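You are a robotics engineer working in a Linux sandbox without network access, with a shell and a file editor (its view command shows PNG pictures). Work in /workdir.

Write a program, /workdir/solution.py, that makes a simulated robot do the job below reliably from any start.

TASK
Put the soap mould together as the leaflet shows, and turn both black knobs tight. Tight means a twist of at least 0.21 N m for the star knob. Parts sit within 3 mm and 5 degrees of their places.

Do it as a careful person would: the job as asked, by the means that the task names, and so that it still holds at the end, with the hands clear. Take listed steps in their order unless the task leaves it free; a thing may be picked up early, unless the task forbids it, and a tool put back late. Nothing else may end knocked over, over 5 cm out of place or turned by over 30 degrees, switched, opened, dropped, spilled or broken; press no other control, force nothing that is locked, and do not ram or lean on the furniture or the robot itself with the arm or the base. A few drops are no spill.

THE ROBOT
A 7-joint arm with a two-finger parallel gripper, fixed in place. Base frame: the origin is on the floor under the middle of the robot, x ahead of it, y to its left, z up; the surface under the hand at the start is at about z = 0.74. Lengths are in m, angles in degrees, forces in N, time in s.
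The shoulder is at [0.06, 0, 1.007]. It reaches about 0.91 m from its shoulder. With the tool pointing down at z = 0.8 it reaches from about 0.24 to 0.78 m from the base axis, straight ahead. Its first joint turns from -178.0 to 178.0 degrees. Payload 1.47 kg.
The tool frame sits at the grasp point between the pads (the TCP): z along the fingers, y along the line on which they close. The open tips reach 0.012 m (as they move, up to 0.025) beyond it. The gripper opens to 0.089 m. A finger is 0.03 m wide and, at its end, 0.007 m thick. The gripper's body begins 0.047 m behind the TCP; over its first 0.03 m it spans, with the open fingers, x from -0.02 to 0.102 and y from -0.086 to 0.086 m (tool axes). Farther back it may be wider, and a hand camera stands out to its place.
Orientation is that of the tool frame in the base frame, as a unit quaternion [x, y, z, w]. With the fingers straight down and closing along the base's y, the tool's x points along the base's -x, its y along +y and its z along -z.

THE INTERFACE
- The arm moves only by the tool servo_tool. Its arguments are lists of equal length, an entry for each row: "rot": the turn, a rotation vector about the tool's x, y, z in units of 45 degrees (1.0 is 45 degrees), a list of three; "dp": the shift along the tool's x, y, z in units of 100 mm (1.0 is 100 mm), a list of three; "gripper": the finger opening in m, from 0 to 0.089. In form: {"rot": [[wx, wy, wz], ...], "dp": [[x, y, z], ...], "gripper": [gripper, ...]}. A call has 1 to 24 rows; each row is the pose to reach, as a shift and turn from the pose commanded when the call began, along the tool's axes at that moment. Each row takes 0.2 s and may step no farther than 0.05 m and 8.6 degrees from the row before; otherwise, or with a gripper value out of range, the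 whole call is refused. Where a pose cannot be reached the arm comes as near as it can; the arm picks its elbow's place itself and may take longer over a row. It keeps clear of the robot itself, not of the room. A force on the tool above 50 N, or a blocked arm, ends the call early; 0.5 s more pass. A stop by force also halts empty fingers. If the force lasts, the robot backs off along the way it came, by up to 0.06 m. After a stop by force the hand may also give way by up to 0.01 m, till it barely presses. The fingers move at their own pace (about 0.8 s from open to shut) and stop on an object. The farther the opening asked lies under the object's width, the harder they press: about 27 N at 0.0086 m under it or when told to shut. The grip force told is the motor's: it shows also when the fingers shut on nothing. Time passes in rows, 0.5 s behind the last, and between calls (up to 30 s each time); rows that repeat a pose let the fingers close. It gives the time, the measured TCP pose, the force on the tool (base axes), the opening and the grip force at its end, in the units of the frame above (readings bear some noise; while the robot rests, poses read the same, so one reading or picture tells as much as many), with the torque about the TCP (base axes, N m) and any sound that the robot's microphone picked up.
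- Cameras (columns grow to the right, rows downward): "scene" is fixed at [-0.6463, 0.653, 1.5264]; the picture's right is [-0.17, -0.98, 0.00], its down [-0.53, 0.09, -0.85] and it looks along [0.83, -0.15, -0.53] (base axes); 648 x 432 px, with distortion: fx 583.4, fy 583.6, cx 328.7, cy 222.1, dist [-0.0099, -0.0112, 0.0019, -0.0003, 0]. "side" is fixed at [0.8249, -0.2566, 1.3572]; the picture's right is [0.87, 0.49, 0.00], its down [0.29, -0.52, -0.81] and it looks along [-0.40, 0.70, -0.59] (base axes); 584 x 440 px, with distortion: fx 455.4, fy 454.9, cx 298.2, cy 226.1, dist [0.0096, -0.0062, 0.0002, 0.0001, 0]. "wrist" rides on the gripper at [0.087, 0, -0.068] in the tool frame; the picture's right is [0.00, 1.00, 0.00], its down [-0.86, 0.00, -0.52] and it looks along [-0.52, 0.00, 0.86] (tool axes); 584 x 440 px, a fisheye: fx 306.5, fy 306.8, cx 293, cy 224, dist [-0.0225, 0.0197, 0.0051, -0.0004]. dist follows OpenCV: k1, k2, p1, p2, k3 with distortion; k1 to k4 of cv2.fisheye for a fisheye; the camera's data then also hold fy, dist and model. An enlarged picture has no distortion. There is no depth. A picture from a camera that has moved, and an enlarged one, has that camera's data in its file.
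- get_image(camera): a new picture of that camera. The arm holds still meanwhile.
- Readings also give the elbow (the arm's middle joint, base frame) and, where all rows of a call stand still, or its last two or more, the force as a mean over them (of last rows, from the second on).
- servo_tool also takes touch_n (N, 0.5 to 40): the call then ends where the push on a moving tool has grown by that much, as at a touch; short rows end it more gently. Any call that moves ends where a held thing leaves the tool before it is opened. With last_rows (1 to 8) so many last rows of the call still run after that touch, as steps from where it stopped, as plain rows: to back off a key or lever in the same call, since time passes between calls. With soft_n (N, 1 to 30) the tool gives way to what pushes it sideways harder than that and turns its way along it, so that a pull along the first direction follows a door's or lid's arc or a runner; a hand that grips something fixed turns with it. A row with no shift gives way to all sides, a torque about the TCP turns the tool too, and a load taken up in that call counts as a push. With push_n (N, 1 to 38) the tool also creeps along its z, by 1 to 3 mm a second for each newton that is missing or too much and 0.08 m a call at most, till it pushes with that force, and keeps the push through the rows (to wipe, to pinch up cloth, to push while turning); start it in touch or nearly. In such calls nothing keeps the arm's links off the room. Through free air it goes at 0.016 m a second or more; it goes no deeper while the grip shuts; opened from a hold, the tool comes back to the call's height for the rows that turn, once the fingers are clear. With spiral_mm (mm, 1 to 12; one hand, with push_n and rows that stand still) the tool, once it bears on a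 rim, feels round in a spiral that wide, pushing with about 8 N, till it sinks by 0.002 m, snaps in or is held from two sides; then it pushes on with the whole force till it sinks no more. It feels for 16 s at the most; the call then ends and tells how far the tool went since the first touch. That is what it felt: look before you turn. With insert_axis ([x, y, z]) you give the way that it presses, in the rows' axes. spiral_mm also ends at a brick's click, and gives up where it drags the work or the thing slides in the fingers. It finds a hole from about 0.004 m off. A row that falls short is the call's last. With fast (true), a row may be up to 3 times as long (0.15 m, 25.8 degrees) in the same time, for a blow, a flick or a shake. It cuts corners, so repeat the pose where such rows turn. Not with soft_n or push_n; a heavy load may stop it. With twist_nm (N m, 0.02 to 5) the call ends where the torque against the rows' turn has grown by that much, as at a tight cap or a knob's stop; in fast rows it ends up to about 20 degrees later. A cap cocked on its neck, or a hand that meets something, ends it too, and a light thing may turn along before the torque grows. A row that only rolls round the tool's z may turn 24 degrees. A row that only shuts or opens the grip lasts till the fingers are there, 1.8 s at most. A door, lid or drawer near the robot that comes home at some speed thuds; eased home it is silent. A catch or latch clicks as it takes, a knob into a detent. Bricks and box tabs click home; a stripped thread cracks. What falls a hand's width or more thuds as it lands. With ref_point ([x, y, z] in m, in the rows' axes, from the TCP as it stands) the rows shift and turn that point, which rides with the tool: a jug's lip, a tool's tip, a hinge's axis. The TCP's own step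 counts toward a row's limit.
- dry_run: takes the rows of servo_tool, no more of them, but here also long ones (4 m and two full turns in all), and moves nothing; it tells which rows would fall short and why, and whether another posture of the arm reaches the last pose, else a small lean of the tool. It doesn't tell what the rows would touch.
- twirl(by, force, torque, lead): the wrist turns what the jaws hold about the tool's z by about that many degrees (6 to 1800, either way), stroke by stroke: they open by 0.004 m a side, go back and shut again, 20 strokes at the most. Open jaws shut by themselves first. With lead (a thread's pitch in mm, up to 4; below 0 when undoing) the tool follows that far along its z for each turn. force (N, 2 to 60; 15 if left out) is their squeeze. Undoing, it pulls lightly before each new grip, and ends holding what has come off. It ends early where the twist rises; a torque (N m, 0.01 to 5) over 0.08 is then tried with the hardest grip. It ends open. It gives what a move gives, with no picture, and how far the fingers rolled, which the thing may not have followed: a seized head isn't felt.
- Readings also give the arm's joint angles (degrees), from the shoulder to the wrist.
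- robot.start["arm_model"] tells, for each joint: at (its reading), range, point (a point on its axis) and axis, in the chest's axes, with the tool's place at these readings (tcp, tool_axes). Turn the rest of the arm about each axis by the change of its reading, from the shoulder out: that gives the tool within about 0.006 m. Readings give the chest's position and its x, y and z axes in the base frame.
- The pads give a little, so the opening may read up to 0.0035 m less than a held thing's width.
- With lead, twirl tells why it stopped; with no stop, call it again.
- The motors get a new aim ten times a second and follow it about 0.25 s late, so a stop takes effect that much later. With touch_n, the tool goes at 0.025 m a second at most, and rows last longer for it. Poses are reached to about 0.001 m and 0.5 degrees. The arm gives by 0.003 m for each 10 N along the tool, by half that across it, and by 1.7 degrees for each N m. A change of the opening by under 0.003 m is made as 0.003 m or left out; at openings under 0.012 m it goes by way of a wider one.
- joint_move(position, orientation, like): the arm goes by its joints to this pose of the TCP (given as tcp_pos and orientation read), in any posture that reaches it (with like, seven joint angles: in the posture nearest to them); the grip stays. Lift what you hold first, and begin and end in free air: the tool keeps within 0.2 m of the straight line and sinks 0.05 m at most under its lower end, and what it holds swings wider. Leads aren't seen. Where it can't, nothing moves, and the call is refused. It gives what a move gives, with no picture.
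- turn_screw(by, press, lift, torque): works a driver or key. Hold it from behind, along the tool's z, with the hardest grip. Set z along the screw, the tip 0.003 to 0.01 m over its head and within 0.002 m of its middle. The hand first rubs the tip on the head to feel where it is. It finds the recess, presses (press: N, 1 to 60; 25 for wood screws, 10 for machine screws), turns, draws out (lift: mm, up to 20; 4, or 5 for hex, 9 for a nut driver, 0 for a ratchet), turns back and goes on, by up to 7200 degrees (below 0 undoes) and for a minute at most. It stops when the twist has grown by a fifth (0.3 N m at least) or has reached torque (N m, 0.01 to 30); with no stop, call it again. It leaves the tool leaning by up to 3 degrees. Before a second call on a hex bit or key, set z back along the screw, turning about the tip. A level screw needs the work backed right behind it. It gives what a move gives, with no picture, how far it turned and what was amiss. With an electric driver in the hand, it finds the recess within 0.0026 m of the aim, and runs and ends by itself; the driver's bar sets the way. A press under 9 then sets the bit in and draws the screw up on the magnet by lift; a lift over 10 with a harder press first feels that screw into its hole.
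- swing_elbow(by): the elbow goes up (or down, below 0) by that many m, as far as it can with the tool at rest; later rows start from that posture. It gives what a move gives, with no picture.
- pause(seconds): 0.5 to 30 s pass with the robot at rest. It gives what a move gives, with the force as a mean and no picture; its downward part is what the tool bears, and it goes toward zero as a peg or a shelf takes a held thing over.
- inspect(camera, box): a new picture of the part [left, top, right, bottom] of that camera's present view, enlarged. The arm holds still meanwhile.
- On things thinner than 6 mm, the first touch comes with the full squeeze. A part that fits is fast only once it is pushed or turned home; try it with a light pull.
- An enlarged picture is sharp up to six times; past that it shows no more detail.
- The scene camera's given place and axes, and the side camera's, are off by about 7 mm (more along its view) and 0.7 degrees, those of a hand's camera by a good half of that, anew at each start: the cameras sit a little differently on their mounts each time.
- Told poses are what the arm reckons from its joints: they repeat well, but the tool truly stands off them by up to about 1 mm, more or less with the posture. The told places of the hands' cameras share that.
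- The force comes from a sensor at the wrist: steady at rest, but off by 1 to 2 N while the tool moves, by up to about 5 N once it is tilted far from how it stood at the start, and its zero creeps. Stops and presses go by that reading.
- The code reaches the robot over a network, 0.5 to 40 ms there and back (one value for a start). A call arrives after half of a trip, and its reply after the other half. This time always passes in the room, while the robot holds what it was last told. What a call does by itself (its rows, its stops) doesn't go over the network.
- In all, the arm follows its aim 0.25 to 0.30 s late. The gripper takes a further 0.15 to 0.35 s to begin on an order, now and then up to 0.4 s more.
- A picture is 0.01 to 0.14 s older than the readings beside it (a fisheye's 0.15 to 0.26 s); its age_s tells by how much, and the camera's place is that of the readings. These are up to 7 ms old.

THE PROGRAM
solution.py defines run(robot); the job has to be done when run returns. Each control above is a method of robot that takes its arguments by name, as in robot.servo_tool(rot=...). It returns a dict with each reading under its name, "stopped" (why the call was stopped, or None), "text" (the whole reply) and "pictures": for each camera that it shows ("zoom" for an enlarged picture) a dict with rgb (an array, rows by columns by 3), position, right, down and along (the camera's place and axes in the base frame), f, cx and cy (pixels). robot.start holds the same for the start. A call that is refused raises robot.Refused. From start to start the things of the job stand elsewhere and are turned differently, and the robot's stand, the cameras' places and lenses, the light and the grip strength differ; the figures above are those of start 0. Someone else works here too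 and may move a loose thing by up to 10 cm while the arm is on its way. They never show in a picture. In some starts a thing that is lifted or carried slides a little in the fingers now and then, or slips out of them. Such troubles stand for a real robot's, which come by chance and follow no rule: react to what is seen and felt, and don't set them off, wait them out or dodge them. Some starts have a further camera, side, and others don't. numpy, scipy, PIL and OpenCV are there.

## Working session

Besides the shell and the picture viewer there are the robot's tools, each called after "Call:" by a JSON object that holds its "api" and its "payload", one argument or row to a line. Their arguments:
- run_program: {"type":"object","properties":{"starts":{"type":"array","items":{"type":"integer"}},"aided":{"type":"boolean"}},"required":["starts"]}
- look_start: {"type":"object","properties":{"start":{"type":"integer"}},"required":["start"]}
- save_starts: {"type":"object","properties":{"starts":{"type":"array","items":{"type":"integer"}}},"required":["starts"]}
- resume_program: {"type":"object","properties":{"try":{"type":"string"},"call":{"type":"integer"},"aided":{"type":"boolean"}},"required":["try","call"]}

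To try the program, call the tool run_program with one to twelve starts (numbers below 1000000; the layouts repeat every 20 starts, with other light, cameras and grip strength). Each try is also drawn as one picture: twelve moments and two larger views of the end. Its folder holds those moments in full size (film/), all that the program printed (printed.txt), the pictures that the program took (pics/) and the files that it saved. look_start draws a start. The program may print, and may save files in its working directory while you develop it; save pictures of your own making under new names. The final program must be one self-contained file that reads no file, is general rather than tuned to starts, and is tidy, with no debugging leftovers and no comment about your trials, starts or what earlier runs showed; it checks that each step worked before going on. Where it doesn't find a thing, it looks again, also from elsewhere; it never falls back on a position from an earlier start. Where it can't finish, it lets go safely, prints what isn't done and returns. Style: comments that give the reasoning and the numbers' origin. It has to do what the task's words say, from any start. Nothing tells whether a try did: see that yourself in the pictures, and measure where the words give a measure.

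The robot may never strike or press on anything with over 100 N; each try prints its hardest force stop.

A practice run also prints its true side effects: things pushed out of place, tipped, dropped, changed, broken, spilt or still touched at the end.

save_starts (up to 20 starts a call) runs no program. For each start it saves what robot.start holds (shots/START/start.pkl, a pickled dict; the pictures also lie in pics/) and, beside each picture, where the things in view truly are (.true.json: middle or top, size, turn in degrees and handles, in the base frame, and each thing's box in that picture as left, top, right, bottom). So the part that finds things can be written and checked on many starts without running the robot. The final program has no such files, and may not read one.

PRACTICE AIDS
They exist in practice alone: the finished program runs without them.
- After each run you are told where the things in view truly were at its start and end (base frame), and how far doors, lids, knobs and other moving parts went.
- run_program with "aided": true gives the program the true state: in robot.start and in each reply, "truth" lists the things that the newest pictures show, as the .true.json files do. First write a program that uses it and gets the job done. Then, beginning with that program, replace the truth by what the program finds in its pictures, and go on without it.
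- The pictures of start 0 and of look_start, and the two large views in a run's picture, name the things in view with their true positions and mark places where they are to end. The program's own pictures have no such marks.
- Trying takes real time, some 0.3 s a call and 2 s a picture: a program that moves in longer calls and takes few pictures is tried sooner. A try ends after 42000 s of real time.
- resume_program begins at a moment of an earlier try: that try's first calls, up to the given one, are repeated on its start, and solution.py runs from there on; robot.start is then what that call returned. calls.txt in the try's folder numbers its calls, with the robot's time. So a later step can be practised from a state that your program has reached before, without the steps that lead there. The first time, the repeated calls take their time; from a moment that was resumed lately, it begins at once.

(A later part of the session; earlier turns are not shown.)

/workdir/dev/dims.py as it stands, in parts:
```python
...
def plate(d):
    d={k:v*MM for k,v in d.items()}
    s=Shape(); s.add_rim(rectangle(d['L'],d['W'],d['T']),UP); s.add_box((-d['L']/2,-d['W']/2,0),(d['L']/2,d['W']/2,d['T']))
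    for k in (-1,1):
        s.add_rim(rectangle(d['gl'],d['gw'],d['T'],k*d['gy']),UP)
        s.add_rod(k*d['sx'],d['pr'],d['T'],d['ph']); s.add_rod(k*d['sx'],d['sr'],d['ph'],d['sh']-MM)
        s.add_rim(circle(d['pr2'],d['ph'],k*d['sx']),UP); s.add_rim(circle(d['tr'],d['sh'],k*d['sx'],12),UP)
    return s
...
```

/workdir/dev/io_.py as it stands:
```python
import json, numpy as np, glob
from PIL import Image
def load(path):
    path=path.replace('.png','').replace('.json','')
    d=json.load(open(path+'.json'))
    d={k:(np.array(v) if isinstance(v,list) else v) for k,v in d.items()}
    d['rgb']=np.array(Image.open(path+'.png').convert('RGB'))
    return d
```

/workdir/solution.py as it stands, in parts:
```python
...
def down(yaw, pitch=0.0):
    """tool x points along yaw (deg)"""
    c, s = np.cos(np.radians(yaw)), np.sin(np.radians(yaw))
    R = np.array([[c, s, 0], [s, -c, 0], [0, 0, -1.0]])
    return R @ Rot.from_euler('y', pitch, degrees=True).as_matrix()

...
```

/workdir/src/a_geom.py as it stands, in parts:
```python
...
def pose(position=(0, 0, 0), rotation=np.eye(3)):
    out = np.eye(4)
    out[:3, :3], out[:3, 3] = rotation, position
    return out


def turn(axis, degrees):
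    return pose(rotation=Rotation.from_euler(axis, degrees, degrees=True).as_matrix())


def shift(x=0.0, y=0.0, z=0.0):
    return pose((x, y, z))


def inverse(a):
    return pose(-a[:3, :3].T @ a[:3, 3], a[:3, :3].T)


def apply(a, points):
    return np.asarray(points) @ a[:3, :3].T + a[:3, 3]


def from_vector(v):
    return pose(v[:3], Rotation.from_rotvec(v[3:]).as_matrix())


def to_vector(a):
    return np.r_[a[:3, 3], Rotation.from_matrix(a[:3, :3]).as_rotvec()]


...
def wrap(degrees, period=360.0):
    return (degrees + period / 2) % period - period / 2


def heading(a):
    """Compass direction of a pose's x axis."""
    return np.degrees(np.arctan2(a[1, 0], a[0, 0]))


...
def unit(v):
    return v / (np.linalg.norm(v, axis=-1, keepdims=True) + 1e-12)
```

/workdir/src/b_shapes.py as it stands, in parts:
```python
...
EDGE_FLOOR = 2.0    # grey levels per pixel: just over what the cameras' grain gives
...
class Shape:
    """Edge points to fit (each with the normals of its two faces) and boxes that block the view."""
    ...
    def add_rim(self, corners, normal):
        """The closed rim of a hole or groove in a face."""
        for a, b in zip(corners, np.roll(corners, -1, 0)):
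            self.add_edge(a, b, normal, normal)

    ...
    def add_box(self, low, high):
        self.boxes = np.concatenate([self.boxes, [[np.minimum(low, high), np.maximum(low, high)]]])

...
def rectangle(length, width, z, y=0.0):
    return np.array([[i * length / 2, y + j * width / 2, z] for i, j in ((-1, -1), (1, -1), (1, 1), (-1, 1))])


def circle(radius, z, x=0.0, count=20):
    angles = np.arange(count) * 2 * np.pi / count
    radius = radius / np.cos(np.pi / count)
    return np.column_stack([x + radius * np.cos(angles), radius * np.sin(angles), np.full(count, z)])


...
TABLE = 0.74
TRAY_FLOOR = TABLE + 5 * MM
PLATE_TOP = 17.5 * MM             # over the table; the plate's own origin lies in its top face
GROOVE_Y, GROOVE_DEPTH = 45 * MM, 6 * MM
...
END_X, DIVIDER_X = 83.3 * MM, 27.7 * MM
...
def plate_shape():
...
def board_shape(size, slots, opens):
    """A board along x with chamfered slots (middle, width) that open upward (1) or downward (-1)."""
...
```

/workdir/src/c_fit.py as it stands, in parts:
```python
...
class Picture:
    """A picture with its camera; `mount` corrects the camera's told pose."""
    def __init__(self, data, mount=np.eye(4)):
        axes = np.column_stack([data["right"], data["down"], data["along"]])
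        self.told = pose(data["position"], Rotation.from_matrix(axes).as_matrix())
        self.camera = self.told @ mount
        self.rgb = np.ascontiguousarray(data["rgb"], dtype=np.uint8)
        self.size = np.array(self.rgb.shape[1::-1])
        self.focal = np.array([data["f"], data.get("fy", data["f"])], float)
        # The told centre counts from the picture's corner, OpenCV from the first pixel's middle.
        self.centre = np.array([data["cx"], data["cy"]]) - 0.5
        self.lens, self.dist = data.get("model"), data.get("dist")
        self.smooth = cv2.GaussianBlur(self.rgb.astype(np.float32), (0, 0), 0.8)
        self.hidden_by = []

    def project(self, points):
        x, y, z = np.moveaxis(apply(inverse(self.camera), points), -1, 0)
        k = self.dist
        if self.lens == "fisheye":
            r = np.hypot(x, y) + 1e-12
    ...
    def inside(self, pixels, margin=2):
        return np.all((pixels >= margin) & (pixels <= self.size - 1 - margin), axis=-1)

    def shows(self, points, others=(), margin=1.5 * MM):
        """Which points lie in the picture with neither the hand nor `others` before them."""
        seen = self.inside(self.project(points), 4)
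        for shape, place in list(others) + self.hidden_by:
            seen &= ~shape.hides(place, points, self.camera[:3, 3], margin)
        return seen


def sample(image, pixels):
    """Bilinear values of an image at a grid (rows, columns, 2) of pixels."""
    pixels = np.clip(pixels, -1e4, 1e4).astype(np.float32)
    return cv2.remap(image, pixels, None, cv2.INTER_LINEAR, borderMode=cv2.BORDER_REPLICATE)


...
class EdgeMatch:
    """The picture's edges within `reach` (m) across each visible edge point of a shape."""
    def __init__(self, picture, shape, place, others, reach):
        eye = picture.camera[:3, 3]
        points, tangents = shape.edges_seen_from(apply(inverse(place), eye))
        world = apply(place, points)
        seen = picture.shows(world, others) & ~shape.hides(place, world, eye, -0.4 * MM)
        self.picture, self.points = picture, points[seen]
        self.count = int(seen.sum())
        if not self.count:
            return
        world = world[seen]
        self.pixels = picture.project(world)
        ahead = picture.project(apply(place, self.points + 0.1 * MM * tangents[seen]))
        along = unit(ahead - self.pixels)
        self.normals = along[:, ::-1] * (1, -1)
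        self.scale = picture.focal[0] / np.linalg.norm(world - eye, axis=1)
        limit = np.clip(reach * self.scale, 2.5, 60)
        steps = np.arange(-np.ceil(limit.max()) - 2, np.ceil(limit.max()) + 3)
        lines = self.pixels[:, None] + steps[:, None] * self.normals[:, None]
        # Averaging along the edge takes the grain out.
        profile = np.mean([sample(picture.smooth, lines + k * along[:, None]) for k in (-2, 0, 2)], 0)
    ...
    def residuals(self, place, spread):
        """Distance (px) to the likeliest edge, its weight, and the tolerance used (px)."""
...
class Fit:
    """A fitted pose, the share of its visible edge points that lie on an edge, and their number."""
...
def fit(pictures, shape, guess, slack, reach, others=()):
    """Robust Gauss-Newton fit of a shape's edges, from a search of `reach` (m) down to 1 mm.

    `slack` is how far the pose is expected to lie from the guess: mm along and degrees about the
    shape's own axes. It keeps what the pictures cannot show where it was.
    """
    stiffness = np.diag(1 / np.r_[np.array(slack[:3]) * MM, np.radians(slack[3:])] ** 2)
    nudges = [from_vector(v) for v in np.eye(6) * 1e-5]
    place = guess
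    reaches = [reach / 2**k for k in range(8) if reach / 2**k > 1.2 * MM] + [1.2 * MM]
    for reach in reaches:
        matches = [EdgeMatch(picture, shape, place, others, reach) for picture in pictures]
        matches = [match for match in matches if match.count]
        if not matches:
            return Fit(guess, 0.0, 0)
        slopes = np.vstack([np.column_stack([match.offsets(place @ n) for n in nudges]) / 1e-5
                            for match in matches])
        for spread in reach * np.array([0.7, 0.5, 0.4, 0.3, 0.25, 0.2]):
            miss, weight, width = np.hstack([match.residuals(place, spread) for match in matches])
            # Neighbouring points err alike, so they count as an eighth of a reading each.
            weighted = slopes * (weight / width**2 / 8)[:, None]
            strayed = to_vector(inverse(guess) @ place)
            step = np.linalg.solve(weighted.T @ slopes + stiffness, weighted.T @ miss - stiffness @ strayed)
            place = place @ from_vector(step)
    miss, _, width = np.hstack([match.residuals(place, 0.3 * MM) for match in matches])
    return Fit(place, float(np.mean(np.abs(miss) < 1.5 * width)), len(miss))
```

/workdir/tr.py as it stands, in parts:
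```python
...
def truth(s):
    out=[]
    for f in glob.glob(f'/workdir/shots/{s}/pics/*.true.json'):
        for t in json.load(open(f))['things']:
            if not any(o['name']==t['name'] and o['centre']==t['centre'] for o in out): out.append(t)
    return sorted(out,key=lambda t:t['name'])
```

View /workdir/tmp/m.png

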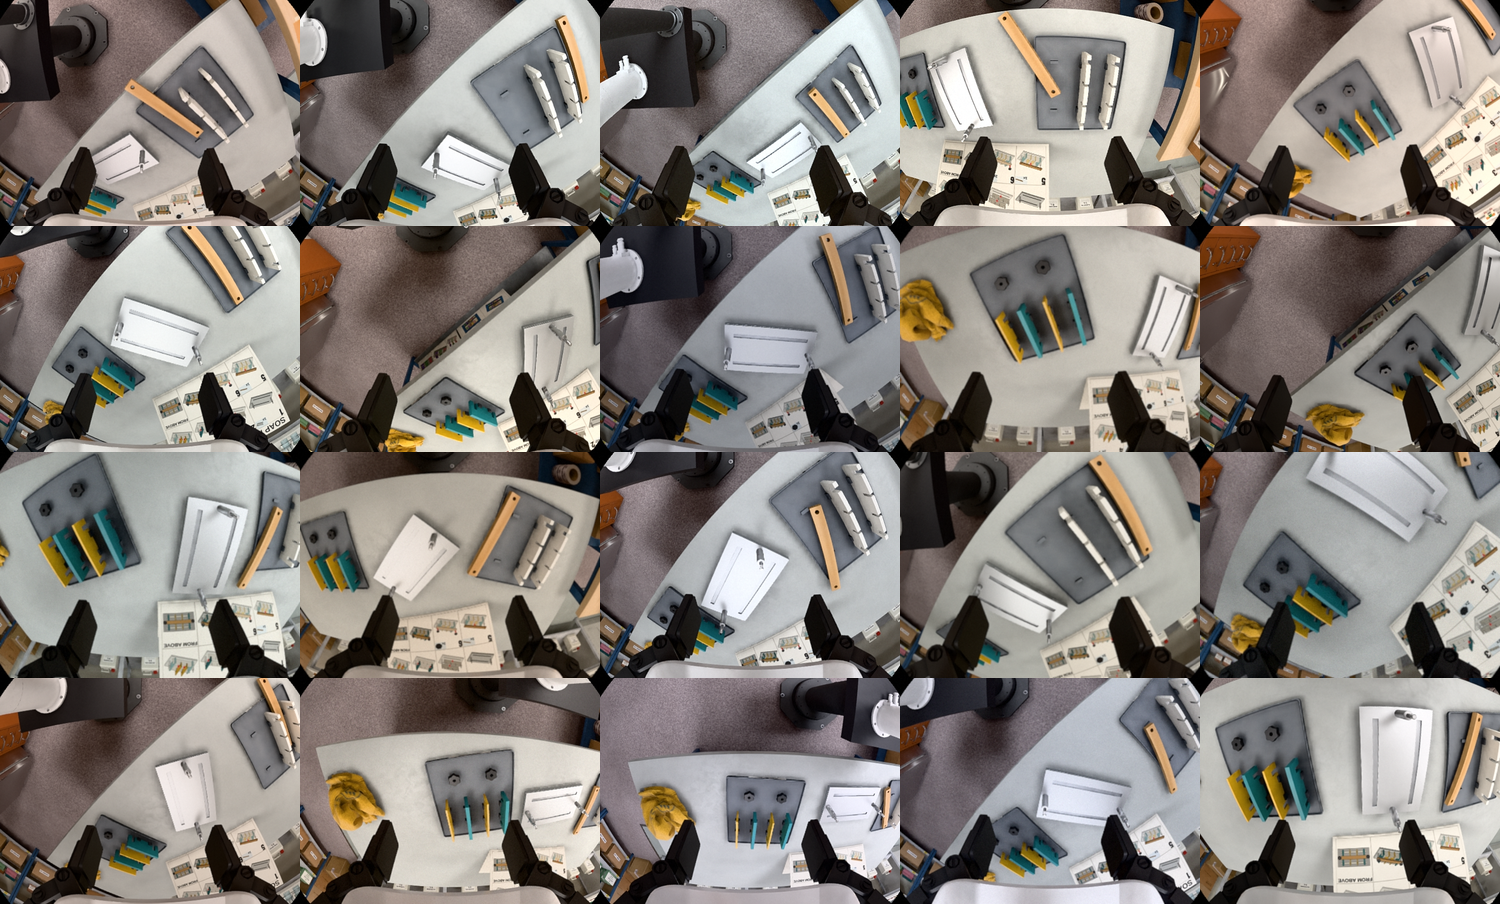

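```bash
cd /workdir && cat >> src/b_shapes.py <<'E'
def tray_shape():
    """A tray with its origin level with the top of its rim."""
    shape = Shape()
    shape.add_rim(rectangle(0.28, 0.24, 0), UP)
    for side in (-1, 1):
        shape.add_box((side * 0.136, -0.12, -RIM), (side * 0.14, 0.12, 0))
        shape.add_box((-0.14, side * 0.116, -RIM), (0.14, side * 0.12, 0))
    return shape


def tip_reach(opening):
    """How far the fingertips stand out past the TCP: they swing on 55 mm links, from 12 to 25 mm."""
    return np.sqrt(0.055**2 - (opening / 2 - 0.009) ** 2) - 0.03


def hand_shape(opening):
    """Fingertips (7 mm thick), fingers (14 mm), links and body, in the tool frame."""
    shape, tip, pad = Shape(), tip_reach(opening), opening / 2
    for side in (-1, 1):
        shape.add_box((-0.015, side * pad, tip), (0.015, side * (pad + 0.007), tip - 0.008))
        shape.add_box((-0.015, side * pad, tip - 0.008), (0.015, side * (pad + 0.014), tip - 0.042))
        shape.add_box((-0.012, side * (pad + 0.002), tip - 0.042), (0.012, side * (pad + 0.052), -0.07))
    shape.add_box((-0.02, -0.055, -0.047), (0.02, 0.055, -0.15))
    return shape


# ---------------------------------------------------------------- colours and kinds of thing

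def ramp(value, none, full):
    return np.clip((value - none) / (full - none), 0, 1)


# Each test takes log(red / green), log(blue / green) and the brightness, all relative to the
# table's grey in the same picture, which takes out exposure and colour cast.
def is_white(red, blue, light):
    return ramp(np.hypot(red, blue), 0.28, 0.14) * ramp(light, 0.62, 0.85)


def is_dark(red, blue, light):
    return ramp(np.hypot(red, blue) * light, 0.16, 0.1) * ramp(light, 0.85, 0.68)


def is_teal(red, blue, light):
    return ramp(red, -0.15, -0.3) * ramp(blue, 0.3, 0.2)


def is_yellow(red, blue, light):
    return ramp(red, -0.02, 0.05) * ramp(blue, -0.4, -0.6)


def is_wood(red, blue, light):
    return ramp(red, 0.02, 0.08) * ramp(blue, -0.1, -0.2) * ramp(blue, -1.2, -0.8)


class Kind:
    def __init__(self, name, size_mm, make_shape, colour, symmetry=180):
        self.name, self.colour, self.symmetry = name, colour, symmetry
        self.size = np.array(size_mm) * MM
        self.length, self.width, self.height = self.size
        self.shape = make_shape(self.size)


CROSS_SLOTS = [(GROOVE_Y, 11.5 * MM)]
SIDE_SLOTS = [(END_X, 11.4 * MM), (DIVIDER_X, 6.1 * MM)]
PLATE = Kind("plate", (250, 150, 0), lambda size: plate_shape(), is_white)
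TRAY = Kind("tray", (280, 240, 0), lambda size: tray_shape(), is_dark)
SIDE = Kind("side board", (200, 10.2, 60.6), lambda size: board_shape(size, SIDE_SLOTS, 1), is_white)
END = Kind("end board", (130, 10, 55), lambda size: board_shape(size, CROSS_SLOTS, -1), is_teal)
DIVIDER = Kind("divider", (130, 5, 55), lambda size: board_shape(size, CROSS_SLOTS, -1), is_yellow)
BAR = Kind("clamp bar", (250, 28, 14), bar_shape, is_wood)
KNOB = Kind("knob", (33, 29.2, 18), knob_shape, is_dark, symmetry=60)


E
sed -i 's/^TRAY_FLOOR = TABLE + 5 \* MM/TRAY_FLOOR, RIM = 5 * MM, 12 * MM  # over the table/' src/b_shapes.py
python3 - <<'E'
s=open('/workdir/src/c_fit.py').read()
s=s.replace("""        self.hidden_by = []
""","""        self.hidden_by = []
        # The brighter third of any picture here is table, plate and paper: its grey.
        colours = self.smooth[::4, ::4].reshape(-1, 3)
        order = np.argsort(colours.min(axis=1))
        self.grey = np.median(colours[order[int(0.7 * len(order)):]], axis=0) + 1
""")
s=s.replace("""        return seen


def sample""","""        return seen

    def likeness(self, colours, test):
        red, green, blue = np.moveaxis(colours / self.grey + 0.03, -1, 0)
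        return test(np.log(red / green), np.log(blue / green), green)


def sample""")
s=s.replace("""        world = world[seen]
""","""        world = world[seen]
        self.lengthwise = np.abs(tangents[seen, 0]) > 0.7
""")
s=s.replace("""    return Fit(place, float(np.mean(np.abs(miss) < 1.5 * width)), len(miss))
""","""    hits, lengthwise = np.abs(miss) < 1.5 * width, np.hstack([match.lengthwise for match in matches])
    # Long edges match wherever a part is slid along them, so the few cross edges count as much.
    share = np.mean([hits[group].sum() / (group.sum() + 1) for group in (lengthwise, ~lengthwise)])
    return Fit(place, float(share), len(miss))
""")
open('/workdir/src/c_fit.py','w').write(s)
E
cat > src/d_find.py <<'E'
# ---------------------------------------------------------------- finding things without a guess

def body_points(kind):
    """A few points well inside a thing, at which to judge its colour."""
    return np.array([[x, k, k] for x in np.linspace(-0.26, 0.26, 5) for k in (-0.25, 0.25)]) * kind.size


def colour_share(picture, kind, place, others=()):
    points = apply(place, body_points(kind))
    points = points[picture.shows(points, others, 0)]
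    if not len(points):
        return 0.0
    return float(picture.likeness(sample(picture.smooth, picture.project(points)[None]), kind.colour).mean())


def outline_guesses(picture, kind, rest, centre, radius, cell, count):
    """Likely poses of a thing that rests as in `rest` but anywhere within `radius` of `centre`.

    The picture is laid out flat at the height of the thing's top face, where that face has its true
    shape, and the face's outline is slid and turned over the edges of matching direction.
    """
    top = rest[2, 3] + np.abs(rest[2, :3]) @ kind.size / 2
    points, tangents = apply(rest, kind.shape.rows[:, 0]), kind.shape.rows[:, 1] @ rest[:3, :3].T
    chosen = np.flatnonzero(np.abs(points[:, 2] - top) < 1.5 * MM)
    chosen = chosen[np.linspace(0, len(chosen) - 1, 64).astype(int)]
    points, tangents = points[chosen] * (1, 1, 0), tangents[chosen]
    inner = body_points(kind) * (1.7, 1, 1) @ rest[:3, :3].T

    half, border = int(radius / cell), int(np.linalg.norm(points, axis=1).max() / cell) + 2
    y, x = np.mgrid[-half - border:half + border, -half - border:half + border] * cell
    pixels = picture.project(np.stack([centre[0] + x, centre[1] + y, np.full_like(x, top)], -1))
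    flat, valid = sample(picture.smooth, pixels), picture.inside(pixels)
    colour = (picture.likeness(flat, kind.colour) * valid).astype(np.float32)
    gx, gy = cv2.Sobel(flat, -1, 1, 0, scale=1 / 8), cv2.Sobel(flat, -1, 0, 1, scale=1 / 8)
    xx, yy, xy = (gx * gx).sum(axis=2), (gy * gy).sum(axis=2), (gx * gy).sum(axis=2)
    strength, direction = np.sqrt(xx + yy), np.degrees(np.arctan2(2 * xy, xx - yy)) / 2
    strength = valid * strength / (strength + 3 * EDGE_FLOOR)
    layers = [(strength * (np.abs(wrap(direction - 15 * k, 180)) < 16)).astype(np.float32) for k in range(12)]
    layers = [cv2.blur(cv2.dilate(layer, np.ones((2, 2))), (2, 2), anchor=(0, 0)) for layer in layers]

    def shifted(layer, point):
        column, row = border + np.round(point[:2] / cell).astype(int)
        return layer[row:row + 2 * half, column:column + 2 * half]

    best, best_yaw = np.zeros((2, 2 * half, 2 * half), np.float32)
    for yaw in np.arange(0, kind.symmetry, min(6, np.degrees(2.5 / border))):
        spin = turn("z", yaw)
        normals = np.degrees(np.arctan2(tangents[:, 1], tangents[:, 0])) + 90 + yaw
        edges = sum(shifted(layers[int(round(n / 15)) % 12], p) for p, n in zip(apply(spin, points), normals))
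        score = edges * sum(shifted(colour, p) for p in apply(spin, inner)) / (len(points) * len(inner))
        best_yaw[score > best] = yaw
        best = np.maximum(best, score)
    rows, columns = np.nonzero((best == cv2.dilate(best, np.ones((5, 5)))) & (best > 0.12))
    order = np.argsort(-best[rows, columns])[:count]
    return [shift(centre[0] + (c - half) * cell, centre[1] + (r - half) * cell) @ turn("z", best_yaw[r, c]) @ rest
            for r, c in zip(rows[order], columns[order])]


def overlap(kind, a, b):
    """Whether two poses of a thing are the same find."""
    return bool(np.all(np.abs((inverse(a) @ b)[:3, 3]) < np.maximum(0.8 * kind.size, 0.02)))


def find(picture, kind, rest, centre, radius, slack, others=(), cell=1.5 * MM, count=10):
    """Separate fits of a kind of thing in a picture, the best first."""
    fits = [fit([picture], kind.shape, guess, slack, 3 * cell, others)
            for guess in outline_guesses(picture, kind, rest, centre, radius, cell, count)]
    kept = []
    for found in sorted(fits, key=lambda f: -f.share):
        if (found.count >= 40 and colour_share(picture, kind, found.place, others) > 0.5
                and not any(overlap(kind, other.place, found.place) for other in kept)):
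            kept.append(found)
    return kept


E
cat > dev/lib.py <<'E'
import sys,pickle,time,os; sys.path+=['/workdir','/workdir/dev']
from io_ import *; from mont import mont; from tr import truth
for f in sorted(glob.glob('/workdir/src/[a-y]_*.py')): exec(compile(open(f).read(),f,'exec'))
np.set_printoptions(suppress=True,linewidth=170,precision=2)
def vec(a): v=to_vector(a); return np.r_[v[:3]*1000,np.degrees(v[3:])]
def draw(pic,items,scale=1.5,others=()):
    im=cv2.resize(pic.rgb,None,fx=scale,fy=scale,interpolation=cv2.INTER_CUBIC)
    for s,p in items:
        m=EdgeMatch(pic,s,p,[o for o in list(items)+list(others) if o[1] is not p],1.2*MM)
        if not m.count: continue
        miss,w,wd=m.residuals(p,0.3*MM)
        for (u,v),ok in zip(m.pixels,np.abs(miss)<1.5*wd):
            cv2.circle(im,(int(((u+.5)*scale-.5)*16),int(((v+.5)*scale-.5)*16)),12,(0,200,0) if ok else (255,0,0),-1,cv2.LINE_AA,4)
    return im
E
cat > dev/t_plate.py <<'E'
from lib import *
for s in range(40):
    d=pickle.load(open(f'/workdir/shots/{s}/start.pkl','rb')); t=[t for t in truth(s) if 'plate' in t['name']][0]
    out=[]
    for cam in ('scene','side'):
        p=Picture(d['pictures'][cam]); t0=time.time()
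        F=find(p,PLATE,shift(z=TABLE+PLATE_TOP),(0.3,0.1),0.6,(10,10,10,1,1,3),cell=3*MM,count=5)
        out.append([(round(f.share,2),int(1000*np.linalg.norm(f.place[:2,3]-t['centre'][:2])),int(wrap(heading(f.place)-t['yaw'],180))) for f in F[:2]])
    print(s,*out,round(time.time()-t0,1))
E
cd dev && python3 t_plate.py
```

```text
0 [(0.89, 18, 0)] [(0.94, 13, 0)] 0.5
1 [(0.81, 12, 0), (0.46, 309, -19)] [(0.95, 10, 0), (0.29, 518, -11)] 0.5
2 [(0.9, 3, 0), (0.34, 127, -2)] [(0.89, 5, 0)] 0.5
3 [(0.92, 7, 1), (0.57, 6, 0)] [(0.94, 3, 0)] 0.5
4 [(0.92, 4, 0)] [(0.93, 12, 0), (0.3, 160, 0)] 0.5
5 [(0.91, 19, -1), (0.55, 328, -29)] [(0.88, 6, 0)] 0.5
6 [(0.78, 17, 0), (0.51, 353, 15)] [(0.81, 11, 0), (0.39, 330, 9)] 0.5
7 [(0.92, 21, 0), (0.4, 357, -49)] [(0.95, 8, 0), (0.39, 538, -30)] 0.5
8 [(0.84, 13, 0), (0.48, 295, 8)] [(0.81, 19, 0), (0.48, 311, 8)] 0.5
9 [(0.92, 12, 0)] [(0.95, 10, 0)] 0.5
10 [(0.89, 13, 0)] [(0.92, 9, 0)] 0.5
11 [(0.95, 0, 0)] [(0.94, 5, 0)] 0.5
12 [(0.93, 9, 0), (0.41, 344, 68)] [(0.85, 8, 0), (0.36, 320, 62)] 0.5
13 [(0.86, 18, 0), (0.5, 268, -14)] [(0.57, 11, 0)] 0.5
14 [(0.92, 9, 0)] [(0.94, 4, 0)] 0.5
15 [(0.93, 6, 0)] [(0.69, 15, 0)] 0.4
16 [(0.86, 12, 0), (0.46, 343, 79)] [(0.83, 12, 0)] 0.5
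17 [(0.91, 12, 0), (0.3, 127, 0)] [(0.91, 3, 0), (0.48, 409, 0)] 0.4
18 [(0.88, 6, 0), (0.53, 304, 54)] [(0.92, 1, 0)] 0.4
19 [(0.91, 17, 0)] [(0.93, 5, 0)] 0.4
20 [(0.9, 11, 0), (0.43, 328, 8)] [(0.86, 4, 0), (0.54, 363, -77)] 0.4
21 [(0.91, 12, 0)] [(0.94, 17, 0)] 0.4
22 [(0.95, 5, 0), (0.46, 311, -88)] [(0.84, 9, 0), (0.34, 135, -1)] 0.4
23 [(0.92, 20, 0)] [(0.92, 3, 0)] 0.4
24 [(0.76, 7, 0), (0.35, 140, 0)] [(0.84, 2, 0), (0.48, 327, 27)] 0.4
25 [(0.94, 12, 0), (0.36, 315, -29)] [(0.92, 3, 0), (0.41, 306, 56)] 0.4
26 [(0.84, 0, -1), (0.51, 309, 14)] [(0.7, 16, 0)] 0.4
27 [(0.93, 15, 0)] [(0.91, 4, 0), (0.29, 369, -51)] 0.4
28 [(0.82, 14, 0), (0.42, 295, 5)] [(0.95, 9, 0)] 0.4
29 [(0.92, 17, 0)] [(0.82, 22, 0)] 0.4
30 [(0.89, 22, 1), (0.45, 293, 8)] [(0.92, 1, 0), (0.54, 328, 8)] 0.4
31 [(0.93, 3, 0)] [(0.71, 14, 0), (0.48, 356, 25)] 0.4
32 [(0.9, 9, 0)] [(0.91, 3, 0)] 0.4
33 [(0.94, 26, 0)] [(0.96, 20, 0), (0.31, 756, 79)] 0.4
34 [(0.96, 32, 0)] [(0.94, 4, 0)] 0.4
35 [(0.83, 16, 0)] [(0.86, 7, 0), (0.37, 440, 27)] 0.4
36 [(0.93, 8, 0)] [(0.87, 15, 0), (0.34, 354, 79)] 0.4
37 [(0.92, 11, 0)] [(0.92, 17, 0)] 0.4
38 [(0.84, 5, 0)] [(0.82, 11, 0)] 0.4
39 [(0.92, 18, 0), (0.42, 261, 8)] [(0.79, 23, 1)] 0.4
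```

```bash
cd /workdir && cat > src/e_arm.py <<'E'
# ---------------------------------------------------------------- the arm

SHOULDER_AT = np.array([0.06, 0.0, 1.007])
WIDE_OPEN = 0.089
CARRY_Z = TABLE + 0.185  # TCP height at which a held board clears the studs by 2 cm
FLIP = turn("x", 180)    # from a level frame to the tool pointing down


class GiveUp(Exception):
    """A step cannot be finished."""


def hand_at(position, yaw, pitch=0.0, roll=0.0):
    """Fingers down, camera on the `yaw` side; a positive pitch raises the camera."""
    return pose(position) @ turn("ZYX", (yaw, -pitch, roll)) @ FLIP


def hand_angles(tool):
    return Rotation.from_matrix((tool @ FLIP)[:3, :3]).as_euler("ZYX", degrees=True) * (1, -1, 1)


def azimuth(point):
    return np.degrees(np.arctan2(point[1] - SHOULDER_AT[1], point[0] - SHOULDER_AT[0]))


def outward(point):
    return unit((point - SHOULDER_AT) * (1, 1, 0))


def wrist_turn(tool):
    """How far the last joint is turned from its middle, where the camera faces outward."""
    return wrap(heading(tool) - azimuth(apply(tool, (0, 0, -0.247))))


def stretch(tool):
    """Shoulder to wrist, 0.649 m at most; the wrist lies 0.247 m behind and 0.076 m beside the TCP."""
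    arm = apply(tool, (0, 0, -0.247)) - SHOULDER_AT
    along = arm @ tool[:3, 2]
    return np.hypot(along, np.linalg.norm(arm - along * tool[:3, 2]) - 0.076)


def raised(tool, height):
    return shift(z=max(0.0, height - tool[2, 3])) @ tool


def reachable(tool):
    """Whether the pose and the way down to it leave 2 cm of stretch and 35 degrees of wrist spare."""
    return max(stretch(tool), stretch(raised(tool, CARRY_Z))) < 0.63 and abs(wrist_turn(tool)) < 140


def within_reach(tool):
    """The pose, drawn in toward the shoulder as far as it must be."""
    for _ in range(200):
        if stretch(tool) < 0.635:
            break
        tool = pose(-3 * MM * outward(tool[:3, 3])) @ tool
    return tool


def blend(a, b, share):
    return a @ from_vector(share * to_vector(inverse(a) @ b))


class Arm:
    """Moves to poses in the base frame, and takes pictures with the hand's camera."""

    def __init__(self, robot):
        self.robot = robot
        self.read(robot.start)
        self.aim = self.tool
        self.asked = WIDE_OPEN
        self.mount = np.eye(4)
        self.camera_in_tool = inverse(self.tool) @ Picture(robot.start["pictures"]["wrist"]).told

    def read(self, reply):
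        self.reply = reply
        self.tool = pose(reply["tcp_pos"], Rotation.from_quat(reply["orientation"]).as_matrix())
        self.opening = reply["gripper_width"]
        self.force = np.array(reply.get("mean force", reply["wrist_force"]))

    def follow(self, path, loaded=False, **options):
        """Go through the poses, a row each. False if something stopped the arm or it fell short.

        Rows count from the commanded pose, which isn't told, so it is tracked in `aim`. Poses are
        only reached to 1 mm, so a reading corrects it in part, and not at all under load.
        """
        for first in range(0, len(path), 24):
            part = path[first:first + 24]
            rows = np.array([to_vector(inverse(self.aim) @ goal) for goal in part])
            self.read(self.robot.servo_tool(rot=(rows[:, 3:] / (np.pi / 4)).tolist(), dp=(10 * rows[:, :3]).tolist(),
                                            gripper=[float(self.asked)] * len(part), **options))
            distance, angle = gap(part[-1], self.tool)
            if self.reply["stopped"] or (not loaded and (distance > 5 * MM or angle > 2)):
                self.aim = self.tool
                return False
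            self.aim = part[-1] if loaded else blend(part[-1], self.tool, 0.35)
        return True

    def move(self, goal, step=0.02, rest=0, **options):
        """Go straight to a pose by `step` a row, then stand still for `rest` rows."""
        distance, angle = gap(self.aim, goal)
        count = int(max(distance / step, angle / 7)) + 1
        path = [blend(self.aim, goal, (k + 1) / count) for k in range(count)]
        return self.follow(path + [goal] * rest, **options)

    def travel(self, goal):
        """Go up, over everything on the table and down to a pose in free air."""
        start, end = raised(self.aim, CARRY_Z), raised(goal, CARRY_Z)
        first, last = hand_angles(start), hand_angles(end)
        # The wrist cannot pass 175 degrees, so it turns by way of its middle.
        joint = -self.reply["joint angles"][6]
        swing = (wrist_turn(end) - joint - wrap(wrist_turn(start) - joint)
                 + wrap(azimuth(end[:3, 3]) - azimuth(start[:3, 3])))
        last[0] = first[0] + swing + wrap(last[0] - first[0] - swing)
        # While the hand turns, its way bows toward the robot, so a long part misses the leaflet;
        # it never comes nearer than 0.28 m to the shoulder.
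        middle = (start[:3, 3] + end[:3, 3]) / 2
        room = np.linalg.norm((middle - SHOULDER_AT)[:2]) - 0.28
        distance = gap(start, end)[0]
        bow = -outward(middle) * max(min(0.08, abs(swing) / 1000, room), -distance / 2)
        count = int(max((distance + 3.2 * np.linalg.norm(bow)) / 0.035, np.abs(last - first).sum() / 7.5)) + 1
        corners = [within_reach(hand_at(start[:3, 3] + t * (end - start)[:3, 3] + np.sin(np.pi * t) * bow,
                                        *(first + t * (last - first)))) for t in np.linspace(0, 1, count + 1)]
        path = [self.aim]
        for corner in corners + [goal]:
            distance, angle = gap(path[-1], corner)
            count = int(max(distance / 0.036, angle / 8)) + 1
            path += [blend(path[-1], corner, (k + 1) / count) for k in range(count)]
        return self.follow(path[1:] + [goal] * 2)

    def set_opening(self, opening, **options):
        """Move the fingers; the rows cover their 0.75 s of delay and their way."""
        self.asked = float(np.clip(opening, 0, WIDE_OPEN))
        self.follow([self.aim] * 3, loaded=True, **options)

    def picture(self, data):
        picture = Picture(data, self.mount)
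        # The camera's axes are told ten times finer than the tool's quaternion.
        self.camera_in_tool = blend(self.camera_in_tool, inverse(self.tool) @ picture.told, 0.15)
        picture.tool = picture.told @ inverse(self.camera_in_tool)
        picture.hidden_by = [(hand_shape(self.opening), picture.tool)]
        return picture

    def look(self):
        return self.picture(self.robot.get_image(camera="wrist")["pictures"]["wrist"])

    def zoom(self, wide, points):
        """An enlarged picture of the region of a wide one that holds the points."""
        pixels = wide.project(points)
        low = np.clip(pixels.min(axis=0) - 12, 0, wide.size - 40).astype(int)
        high = np.clip(pixels.max(axis=0) + 12, low + 40, wide.size).astype(int)
        reply = self.robot.inspect(camera="wrist", box=low.tolist() + high.tolist())
        return self.picture(reply["pictures"]["zoom"])

    def view(self, target, distance, side=0.0, pitch=28.0):
        """Look at a point with the wrist turned by `side`; pitched by 28 degrees, the camera looks down."""
        tool = hand_at((0, 0, 0), azimuth(target) + side, pitch)
        spot = apply(tool @ self.camera_in_tool, (0, -0.08 * distance, distance))
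        self.travel(within_reach(raised(pose(target - spot) @ tool, CARRY_Z)))
        return self.look()


E
cat > src/f_job.py <<'E'
# ---------------------------------------------------------------- the job

class Job:
    def __init__(self, robot):
        self.robot, self.arm = robot, Arm(robot)
        self.plate = None
        self.placed = []

    # ------------------------------------------------------------ the plate and the camera's mount

    def plate_guesses(self):
        """Where the plate may be: from the fixed cameras, and failing that all round the robot."""
        found = [f for name, data in self.robot.start["pictures"].items() if name != "wrist"
                 for f in find(Picture(data), PLATE, shift(z=TABLE + PLATE_TOP), (0.3, 0.0), 0.7,
                               (10, 10, 10, 1, 1, 3), cell=3 * MM, count=5) if f.share > 0.6]
        yield from (f.place[:3, 3] for f in sorted(found, key=lambda f: -f.share))
        for angle in (30, 0, 60, -30, 90, -60, -90):
            yield apply(shift(*SHOULDER_AT[:2]) @ turn("z", angle), (0.5, 0, TABLE))

    def find_plate(self):
        for spot in self.plate_guesses():
            found = find(self.arm.view(spot, 0.36), PLATE, shift(z=TABLE + PLATE_TOP), spot, 0.22,
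                         (10, 10, 10, 1, 1, 3), cell=2 * MM, count=5)
            if found and found[0].share > 0.62:
                self.plate = found[0].place
                return
        raise GiveUp("the plate is not in sight")

    def calibrate(self):
        """Find how the hand's camera really sits (some 4 mm and 0.4 degrees off what is told).

        With the right mount, the plate comes out level and in one place from every side.
        """
        views = []
        for side, pitch in ((100, 0), (50, 25), (0, 0), (-50, 25), (-100, 0)):
            picture = self.arm.view(self.plate[:3, 3], 0.27, side, pitch)
            found = find(picture, PLATE, shift(z=TABLE + PLATE_TOP), self.plate[:3, 3], 0.12,
                         (10, 10, 10, 1.5, 1.5, 3), cell=2 * MM, count=4)
            if found and found[0].share > 0.62:
                self.plate = found[0].place
                views.append((picture.told, inverse(picture.camera) @ self.plate))
        if len(views) < 4:
            return False
        level = shift(*self.plate[:2, 3], TABLE + PLATE_TOP) @ turn("z", heading(self.plate))
        views = [(told, seen @ turn("z", 180 * round(heading(inverse(level) @ told @ seen) / 180)))
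                 for told, seen in views]

        def plate_of(x):
            return level @ from_vector(np.r_[x[6:9], 0, 0, x[9]])

        def errors(x):
            # In units of what is to be expected: the arm errs by 0.5 mm and 0.15 degrees.
            apart = [to_vector(inverse(plate_of(x)) @ told @ from_vector(x[:6]) @ seen) for told, seen in views]
            return np.r_[np.ravel(apart / np.repeat([0.5 * MM, np.radians(0.15)], 3)],
                         x[:3] / (6 * MM), x[3:6] / np.radians(0.7), x[8] / MM]

        solution = least_squares(errors, np.zeros(10), x_scale=1e-3, loss="soft_l1")
        if np.abs(solution.fun).max() > 6:
            return False
        self.arm.mount, self.plate = from_vector(solution.x[:6]), plate_of(solution.x)
        return True
E
cat > dev/survey_tail.py <<'E'

def run(robot):
    import pickle
    np.set_printoptions(suppress=True, linewidth=170, precision=2)
    job = Job(robot)
    job.find_plate()
    ok = job.calibrate()
    v = to_vector(job.arm.mount); print(ok, v[:3] * 1000, np.degrees(v[3:]), job.plate[:3, 3] * 1000, heading(job.plate), job.arm.reply['joint angles'])
    c = job.plate[:3, 3]; pics = []
    for k in (-1, 1):
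        spot = c + k * 0.29 * np.cross(UP, outward(c)) - 0.02 * outward(c)
        job.arm.view(spot, 0.36)
    pickle.dump((job.arm.mount, job.plate, job.arm.camera_in_tool), open('cal.pkl', 'wb'))
E
cat src/[a-y]_*.py dev/survey_tail.py > solution.py
```

```text
(no output)
```

Call:
{"api": "run_program", "payload": {
  "starts": [1,6,13,19,8,27],
  "aided": true
}}

```text
start 1: the program crashed; ended at 0 s after 0 calls; force stops 0; side effects: none; picture: runs/008_start1/film.png
truly, at the start (base frame, m): soap mould plate middle [0.457, 0.417, 0.789], turned -123.0 degrees; mould side board middle [0.186, 0.64, 0.775], turned 38.0 degrees; mould end board middle [0.613, 0.214, 0.772], turned 51.0 degrees; mould divider middle [0.656, 0.178, 0.772], turned 51.0 degrees; mould side board middle [0.229, 0.585, 0.775], turned 38.0 degrees; mould end board middle [0.7, 0.143, 0.772], turned 51.0 degrees; mould divider middle [0.743, 0.107, 0.772], turned 51.0 degrees; wooden clamp bar middle [0.126, 0.679, 0.747], turned -143.0 degrees; star knob middle [0.558, 0.091, 0.754], turned -39.0 degrees; star knob middle [0.635, 0.028, 0.754], turned -39.0 degrees; second soap mould tray middle [0.647, 0.121, 0.749], turned -39.0 degrees
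truly, at the end (base frame, m): soap mould plate middle [0.457, 0.417, 0.789], turned -123.0 degrees; mould side board middle [0.186, 0.64, 0.775], turned 38.0 degrees; mould end board middle [0.613, 0.214, 0.772], turned 51.0 degrees; mould divider middle [0.656, 0.178, 0.772], turned 51.0 degrees; mould side board middle [0.229, 0.585, 0.775], turned 38.0 degrees; mould end board middle [0.7, 0.143, 0.772], turned 51.0 degrees; mould divider middle [0.743, 0.107, 0.772], turned 51.0 degrees; wooden clamp bar middle [0.126, 0.679, 0.747], turned -143.0 degrees; star knob middle [0.558, 0.091, 0.754], turned -39.0 degrees; star knob middle [0.635, 0.028, 0.754], turned -39.0 degrees; second soap mould tray middle [0.647, 0.121, 0.749], turned -39.0 degrees
Traceback (most recent call last):
  File "solution.py", line 731
    return np.r_[np.ravel(apart / np.repeat([0.5 * MM, np.radians(0.15)], 3)],
                                                                            ^
SyntaxError: closing parenthesis ']' does not match opening parenthesis '('

start 6: the program crashed; ended at 0 s after 0 calls; force stops 0; side effects: none; picture: runs/008_start6/film.png
truly, at the start (base frame, m): soap mould plate middle [0.504, 0.382, 0.789], turned 16.0 degrees; mould side board middle [0.239, 0.673, 0.775], turned 32.0 degrees; mould end board middle [0.703, 0.221, 0.772], turned 49.0 degrees; mould divider middle [0.745, 0.184, 0.772], turned 49.0 degrees; mould side board middle [0.276, 0.614, 0.775], turned 32.0 degrees; mould end board middle [0.787, 0.147, 0.772], turned 49.0 degrees; mould divider middle [0.83, 0.111, 0.772], turned 49.0 degrees; wooden clamp bar middle [0.315, 0.55, 0.759], turned 32.0 degrees; star knob middle [0.644, 0.1, 0.754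], turned -41.0 degrees; star knob middle [0.719, 0.034, 0.754], turned -41.0 degrees; second soap mould tray middle [0.734, 0.127, 0.749], turned -41.0 degrees
truly, at the end (base frame, m): soap mould plate middle [0.504, 0.382, 0.789], turned 16.0 degrees; mould side board middle [0.239, 0.673, 0.775], turned 32.0 degrees; mould end board middle [0.703, 0.221, 0.772], turned 49.0 degrees; mould divider middle [0.745, 0.184, 0.772], turned 49.0 degrees; mould side board middle [0.276, 0.614, 0.775], turned 32.0 degrees; mould end board middle [0.787, 0.147, 0.772], turned 49.0 degrees; mould divider middle [0.83, 0.111, 0.772], turned 49.0 degrees; wooden clamp bar middle [0.315, 0.55, 0.759], turned 32.0 degrees; star knob middle [0.644, 0.1, 0.754], turned -41.0 degrees; star knob middle [0.719, 0.034, 0.754], turned -41.0 degrees; second soap mould tray middle [0.734, 0.127, 0.749], turned -41.0 degrees
Traceback (most recent call last):
  File "solution.py", line 731
    return np.r_[np.ravel(apart / np.repeat([0.5 * MM, np.radians(0.15)], 3)],
                                                                            ^
SyntaxError: closing parenthesis ']' does not match opening parenthesis '('

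start 13: the program crashed; ended at 0 s after 0 calls; force stops 0; side effects: none; picture: runs/008_start13/film.png
truly, at the start (base frame, m): soap mould plate middle [0.336, 0.401, 0.789], turned -124.0 degrees; mould side board middle [0.108, 0.633, 0.775], turned 41.0 degrees; mould end board middle [0.608, 0.241, 0.772], turned 36.0 degrees; mould divider middle [0.641, 0.195, 0.772], turned 36.0 degrees; mould side board middle [0.154, 0.58, 0.775], turned 41.0 degrees; mould end board middle [0.673, 0.15, 0.772], turned 36.0 degrees; mould divider middle [0.706, 0.104, 0.772], turned 36.0 degrees; wooden clamp bar middle [0.069, 0.656, 0.759], turned 40.0 degrees; star knob middle [0.523, 0.137, 0.754], turned -54.0 degrees; star knob middle [0.581, 0.055, 0.754], turned -54.0 degrees; second soap mould tray middle [0.617, 0.142, 0.749], turned -54.0 degrees
truly, at the end (base frame, m): soap mould plate middle [0.336, 0.401, 0.789], turned -124.0 degrees; mould side board middle [0.108, 0.633, 0.775], turned 41.0 degrees; mould end board middle [0.608, 0.241, 0.772], turned 36.0 degrees; mould divider middle [0.641, 0.195, 0.772], turned 36.0 degrees; mould side board middle [0.154, 0.58, 0.775], turned 41.0 degrees; mould end board middle [0.673, 0.15, 0.772], turned 36.0 degrees; mould divider middle [0.706, 0.104, 0.772], turned 36.0 degrees; wooden clamp bar middle [0.069, 0.656, 0.759], turned 40.0 degrees; star knob middle [0.523, 0.137, 0.754], turned -54.0 degrees; star knob middle [0.581, 0.055, 0.754], turned -54.0 degrees; second soap mould tray middle [0.617, 0.142, 0.749], turned -54.0 degrees
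Traceback (most recent call last):
  File "solution.py", line 731
    return np.r_[np.ravel(apart / np.repeat([0.5 * MM, np.radians(0.15)], 3)],
                                                                            ^
SyntaxError: closing parenthesis ']' does not match opening parenthesis '('

start 19: the program crashed; ended at 0 s after 0 calls; force stops 0; side effects: none; picture: runs/008_start19/film.png
truly, at the start (base frame, m): soap mould plate middle [0.49, 0.052, 0.789], turned 3.0 degrees; mould side board middle [0.453, 0.383, 0.775], turned 12.0 degrees; mould end board middle [0.537, -0.158, 0.772], turned 6.0 degrees; mould divider middle [0.543, -0.214, 0.772], turned 6.0 degrees; mould side board middle [0.467, 0.314, 0.775], turned 12.0 degrees; mould end board middle [0.549, -0.27, 0.772], turned 6.0 degrees; mould divider middle [0.554, -0.325, 0.772], turned 6.0 degrees; wooden clamp bar middle [0.467, 0.237, 0.757], turned -4.0 degrees; star knob middle [0.411, -0.207, 0.754], turned -84.0 degrees; star knob middle [0.422, -0.306, 0.754], turned -84.0 degrees; first soap mould tray middle [0.468, 0.309, 0.749], turned -78.0 degrees
truly, at the end (base frame, m): soap mould plate middle [0.49, 0.052, 0.789], turned 3.0 degrees; mould side board middle [0.453, 0.383, 0.775], turned 12.0 degrees; mould end board middle [0.537, -0.158, 0.772], turned 6.0 degrees; mould divider middle [0.543, -0.214, 0.772], turned 6.0 degrees; mould side board middle [0.467, 0.314, 0.775], turned 12.0 degrees; mould end board middle [0.549, -0.27, 0.772], turned 6.0 degrees; mould divider middle [0.554, -0.325, 0.772], turned 6.0 degrees; wooden clamp bar middle [0.467, 0.237, 0.757], turned -4.0 degrees; star knob middle [0.411, -0.207, 0.754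], turned -84.0 degrees; star knob middle [0.422, -0.306, 0.754], turned -84.0 degrees; first soap mould tray middle [0.468, 0.309, 0.749], turned -78.0 degrees
Traceback (most recent call last):
  File "solution.py", line 731
    return np.r_[np.ravel(apart / np.repeat([0.5 * MM, np.radians(0.15)], 3)],
                                                                            ^
SyntaxError: closing parenthesis ']' does not match opening parenthesis '('

start 8: the program crashed; ended at 0 s after 0 calls; force stops 0; side effects: none; picture: runs/008_start8/film.png
truly, at the start (base frame, m): soap mould plate middle [0.506, 0.037, 0.789], turned -7.0 degrees; mould side board middle [0.515, 0.375, 0.775], turned 2.0 degrees; mould end board middle [0.493, -0.243, 0.772], turned 19.0 degrees; mould divider middle [0.511, -0.296, 0.772], turned 19.0 degrees; mould side board middle [0.518, 0.305, 0.775], turned 2.0 degrees; mould end board middle [0.529, -0.349, 0.772], turned 19.0 degrees; mould divider middle [0.548, -0.402, 0.772], turned 19.0 degrees; wooden clamp bar middle [0.485, 0.183, 0.759], turned -169.0 degrees; star knob middle [0.381, -0.319, 0.754], turned -71.0 degrees; star knob middle [0.414, -0.413, 0.754], turned -71.0 degrees; second soap mould tray middle [0.473, -0.34, 0.749], turned -71.0 degrees; yellow t-shirt middle [0.46, -0.686, 0.775], its own corners (two of the hem, then the upper outer ends) [[0.455, -0.767, 0.742], [0.437, -0.691, 0.741], [0.558, -0.67, 0.741], [0.387, -0.747, 0.743]], the middle of its top edge [0.513, -0.594, 0.742], 17% lying open
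truly, at the end (base frame, m): soap mould plate middle [0.506, 0.037, 0.789], turned -7.0 degrees; mould side board middle [0.515, 0.375, 0.775], turned 2.0 degrees; mould end board middle [0.493, -0.243, 0.772], turned 19.0 degrees; mould divider middle [0.511, -0.296, 0.772], turned 19.0 degrees; mould side board middle [0.518, 0.305, 0.775], turned 2.0 degrees; mould end board middle [0.529, -0.349, 0.772], turned 19.0 degrees; mould divider middle [0.548, -0.402, 0.772], turned 19.0 degrees; wooden clamp bar middle [0.485, 0.183, 0.759], turned -169.0 degrees; star knob middle [0.381, -0.319, 0.754], turned -71.0 degrees; star knob middle [0.414, -0.413, 0.754], turned -71.0 degrees; second soap mould tray middle [0.473, -0.34, 0.749], turned -71.0 degrees; yellow t-shirt middle [0.46, -0.686, 0.775], its own corners (two of the hem, then the upper outer ends) [[0.455, -0.767, 0.742], [0.437, -0.691, 0.741], [0.558, -0.67, 0.741], [0.387, -0.747, 0.743]], the middle of its top edge [0.513, -0.594, 0.742], 17% lying open
Traceback (most recent call last):
  File "solution.py", line 731
    return np.r_[np.ravel(apart / np.repeat([0.5 * MM, np.radians(0.15)], 3)],
                                                                            ^
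SyntaxError: closing parenthesis ']' does not match opening parenthesis '('

start 27: the program crashed; ended at 0 s after 0 calls; force stops 0; side effects: none; picture: runs/008_start27/film.png
truly, at the start (base frame, m): soap mould plate middle [0.32, 0.399, 0.789], turned -95.0 degrees; mould side board middle [0.073, 0.729, 0.775], turned 36.0 degrees; mould end board middle [0.495, 0.249, 0.772], turned 45.0 degrees; mould divider middle [0.534, 0.21, 0.772], turned 45.0 degrees; mould side board middle [0.114, 0.673, 0.775], turned 36.0 degrees; mould end board middle [0.574, 0.17, 0.772], turned 45.0 degrees; mould divider middle [0.614, 0.131, 0.772], turned 45.0 degrees; wooden clamp bar middle [0.115, 0.569, 0.759], turned 28.0 degrees; star knob middle [0.428, 0.133, 0.754], turned -45.0 degrees; star knob middle [0.499, 0.062, 0.754], turned -45.0 degrees; first soap mould tray middle [0.117, 0.669, 0.749], turned -54.0 degrees
truly, at the end (base frame, m): soap mould plate middle [0.32, 0.399, 0.789], turned -95.0 degrees; mould side board middle [0.073, 0.729, 0.775], turned 36.0 degrees; mould end board middle [0.495, 0.249, 0.772], turned 45.0 degrees; mould divider middle [0.534, 0.21, 0.772], turned 45.0 degrees; mould side board middle [0.114, 0.673, 0.775], turned 36.0 degrees; mould end board middle [0.574, 0.17, 0.772], turned 45.0 degrees; mould divider middle [0.614, 0.131, 0.772], turned 45.0 degrees; wooden clamp bar middle [0.115, 0.569, 0.759], turned 28.0 degrees; star knob middle [0.428, 0.133, 0.754], turned -45.0 degrees; star knob middle [0.499, 0.062, 0.754], turned -45.0 degrees; first soap mould tray middle [0.117, 0.669, 0.749], turned -54.0 degrees
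Traceback (most recent call last):
  File "solution.py", line 731
    return np.r_[np.ravel(apart / np.repeat([0.5 * MM, np.radians(0.15)], 3)],
                                                                            ^
SyntaxError: closing parenthesis ']' does not match opening parenthesis '('
```

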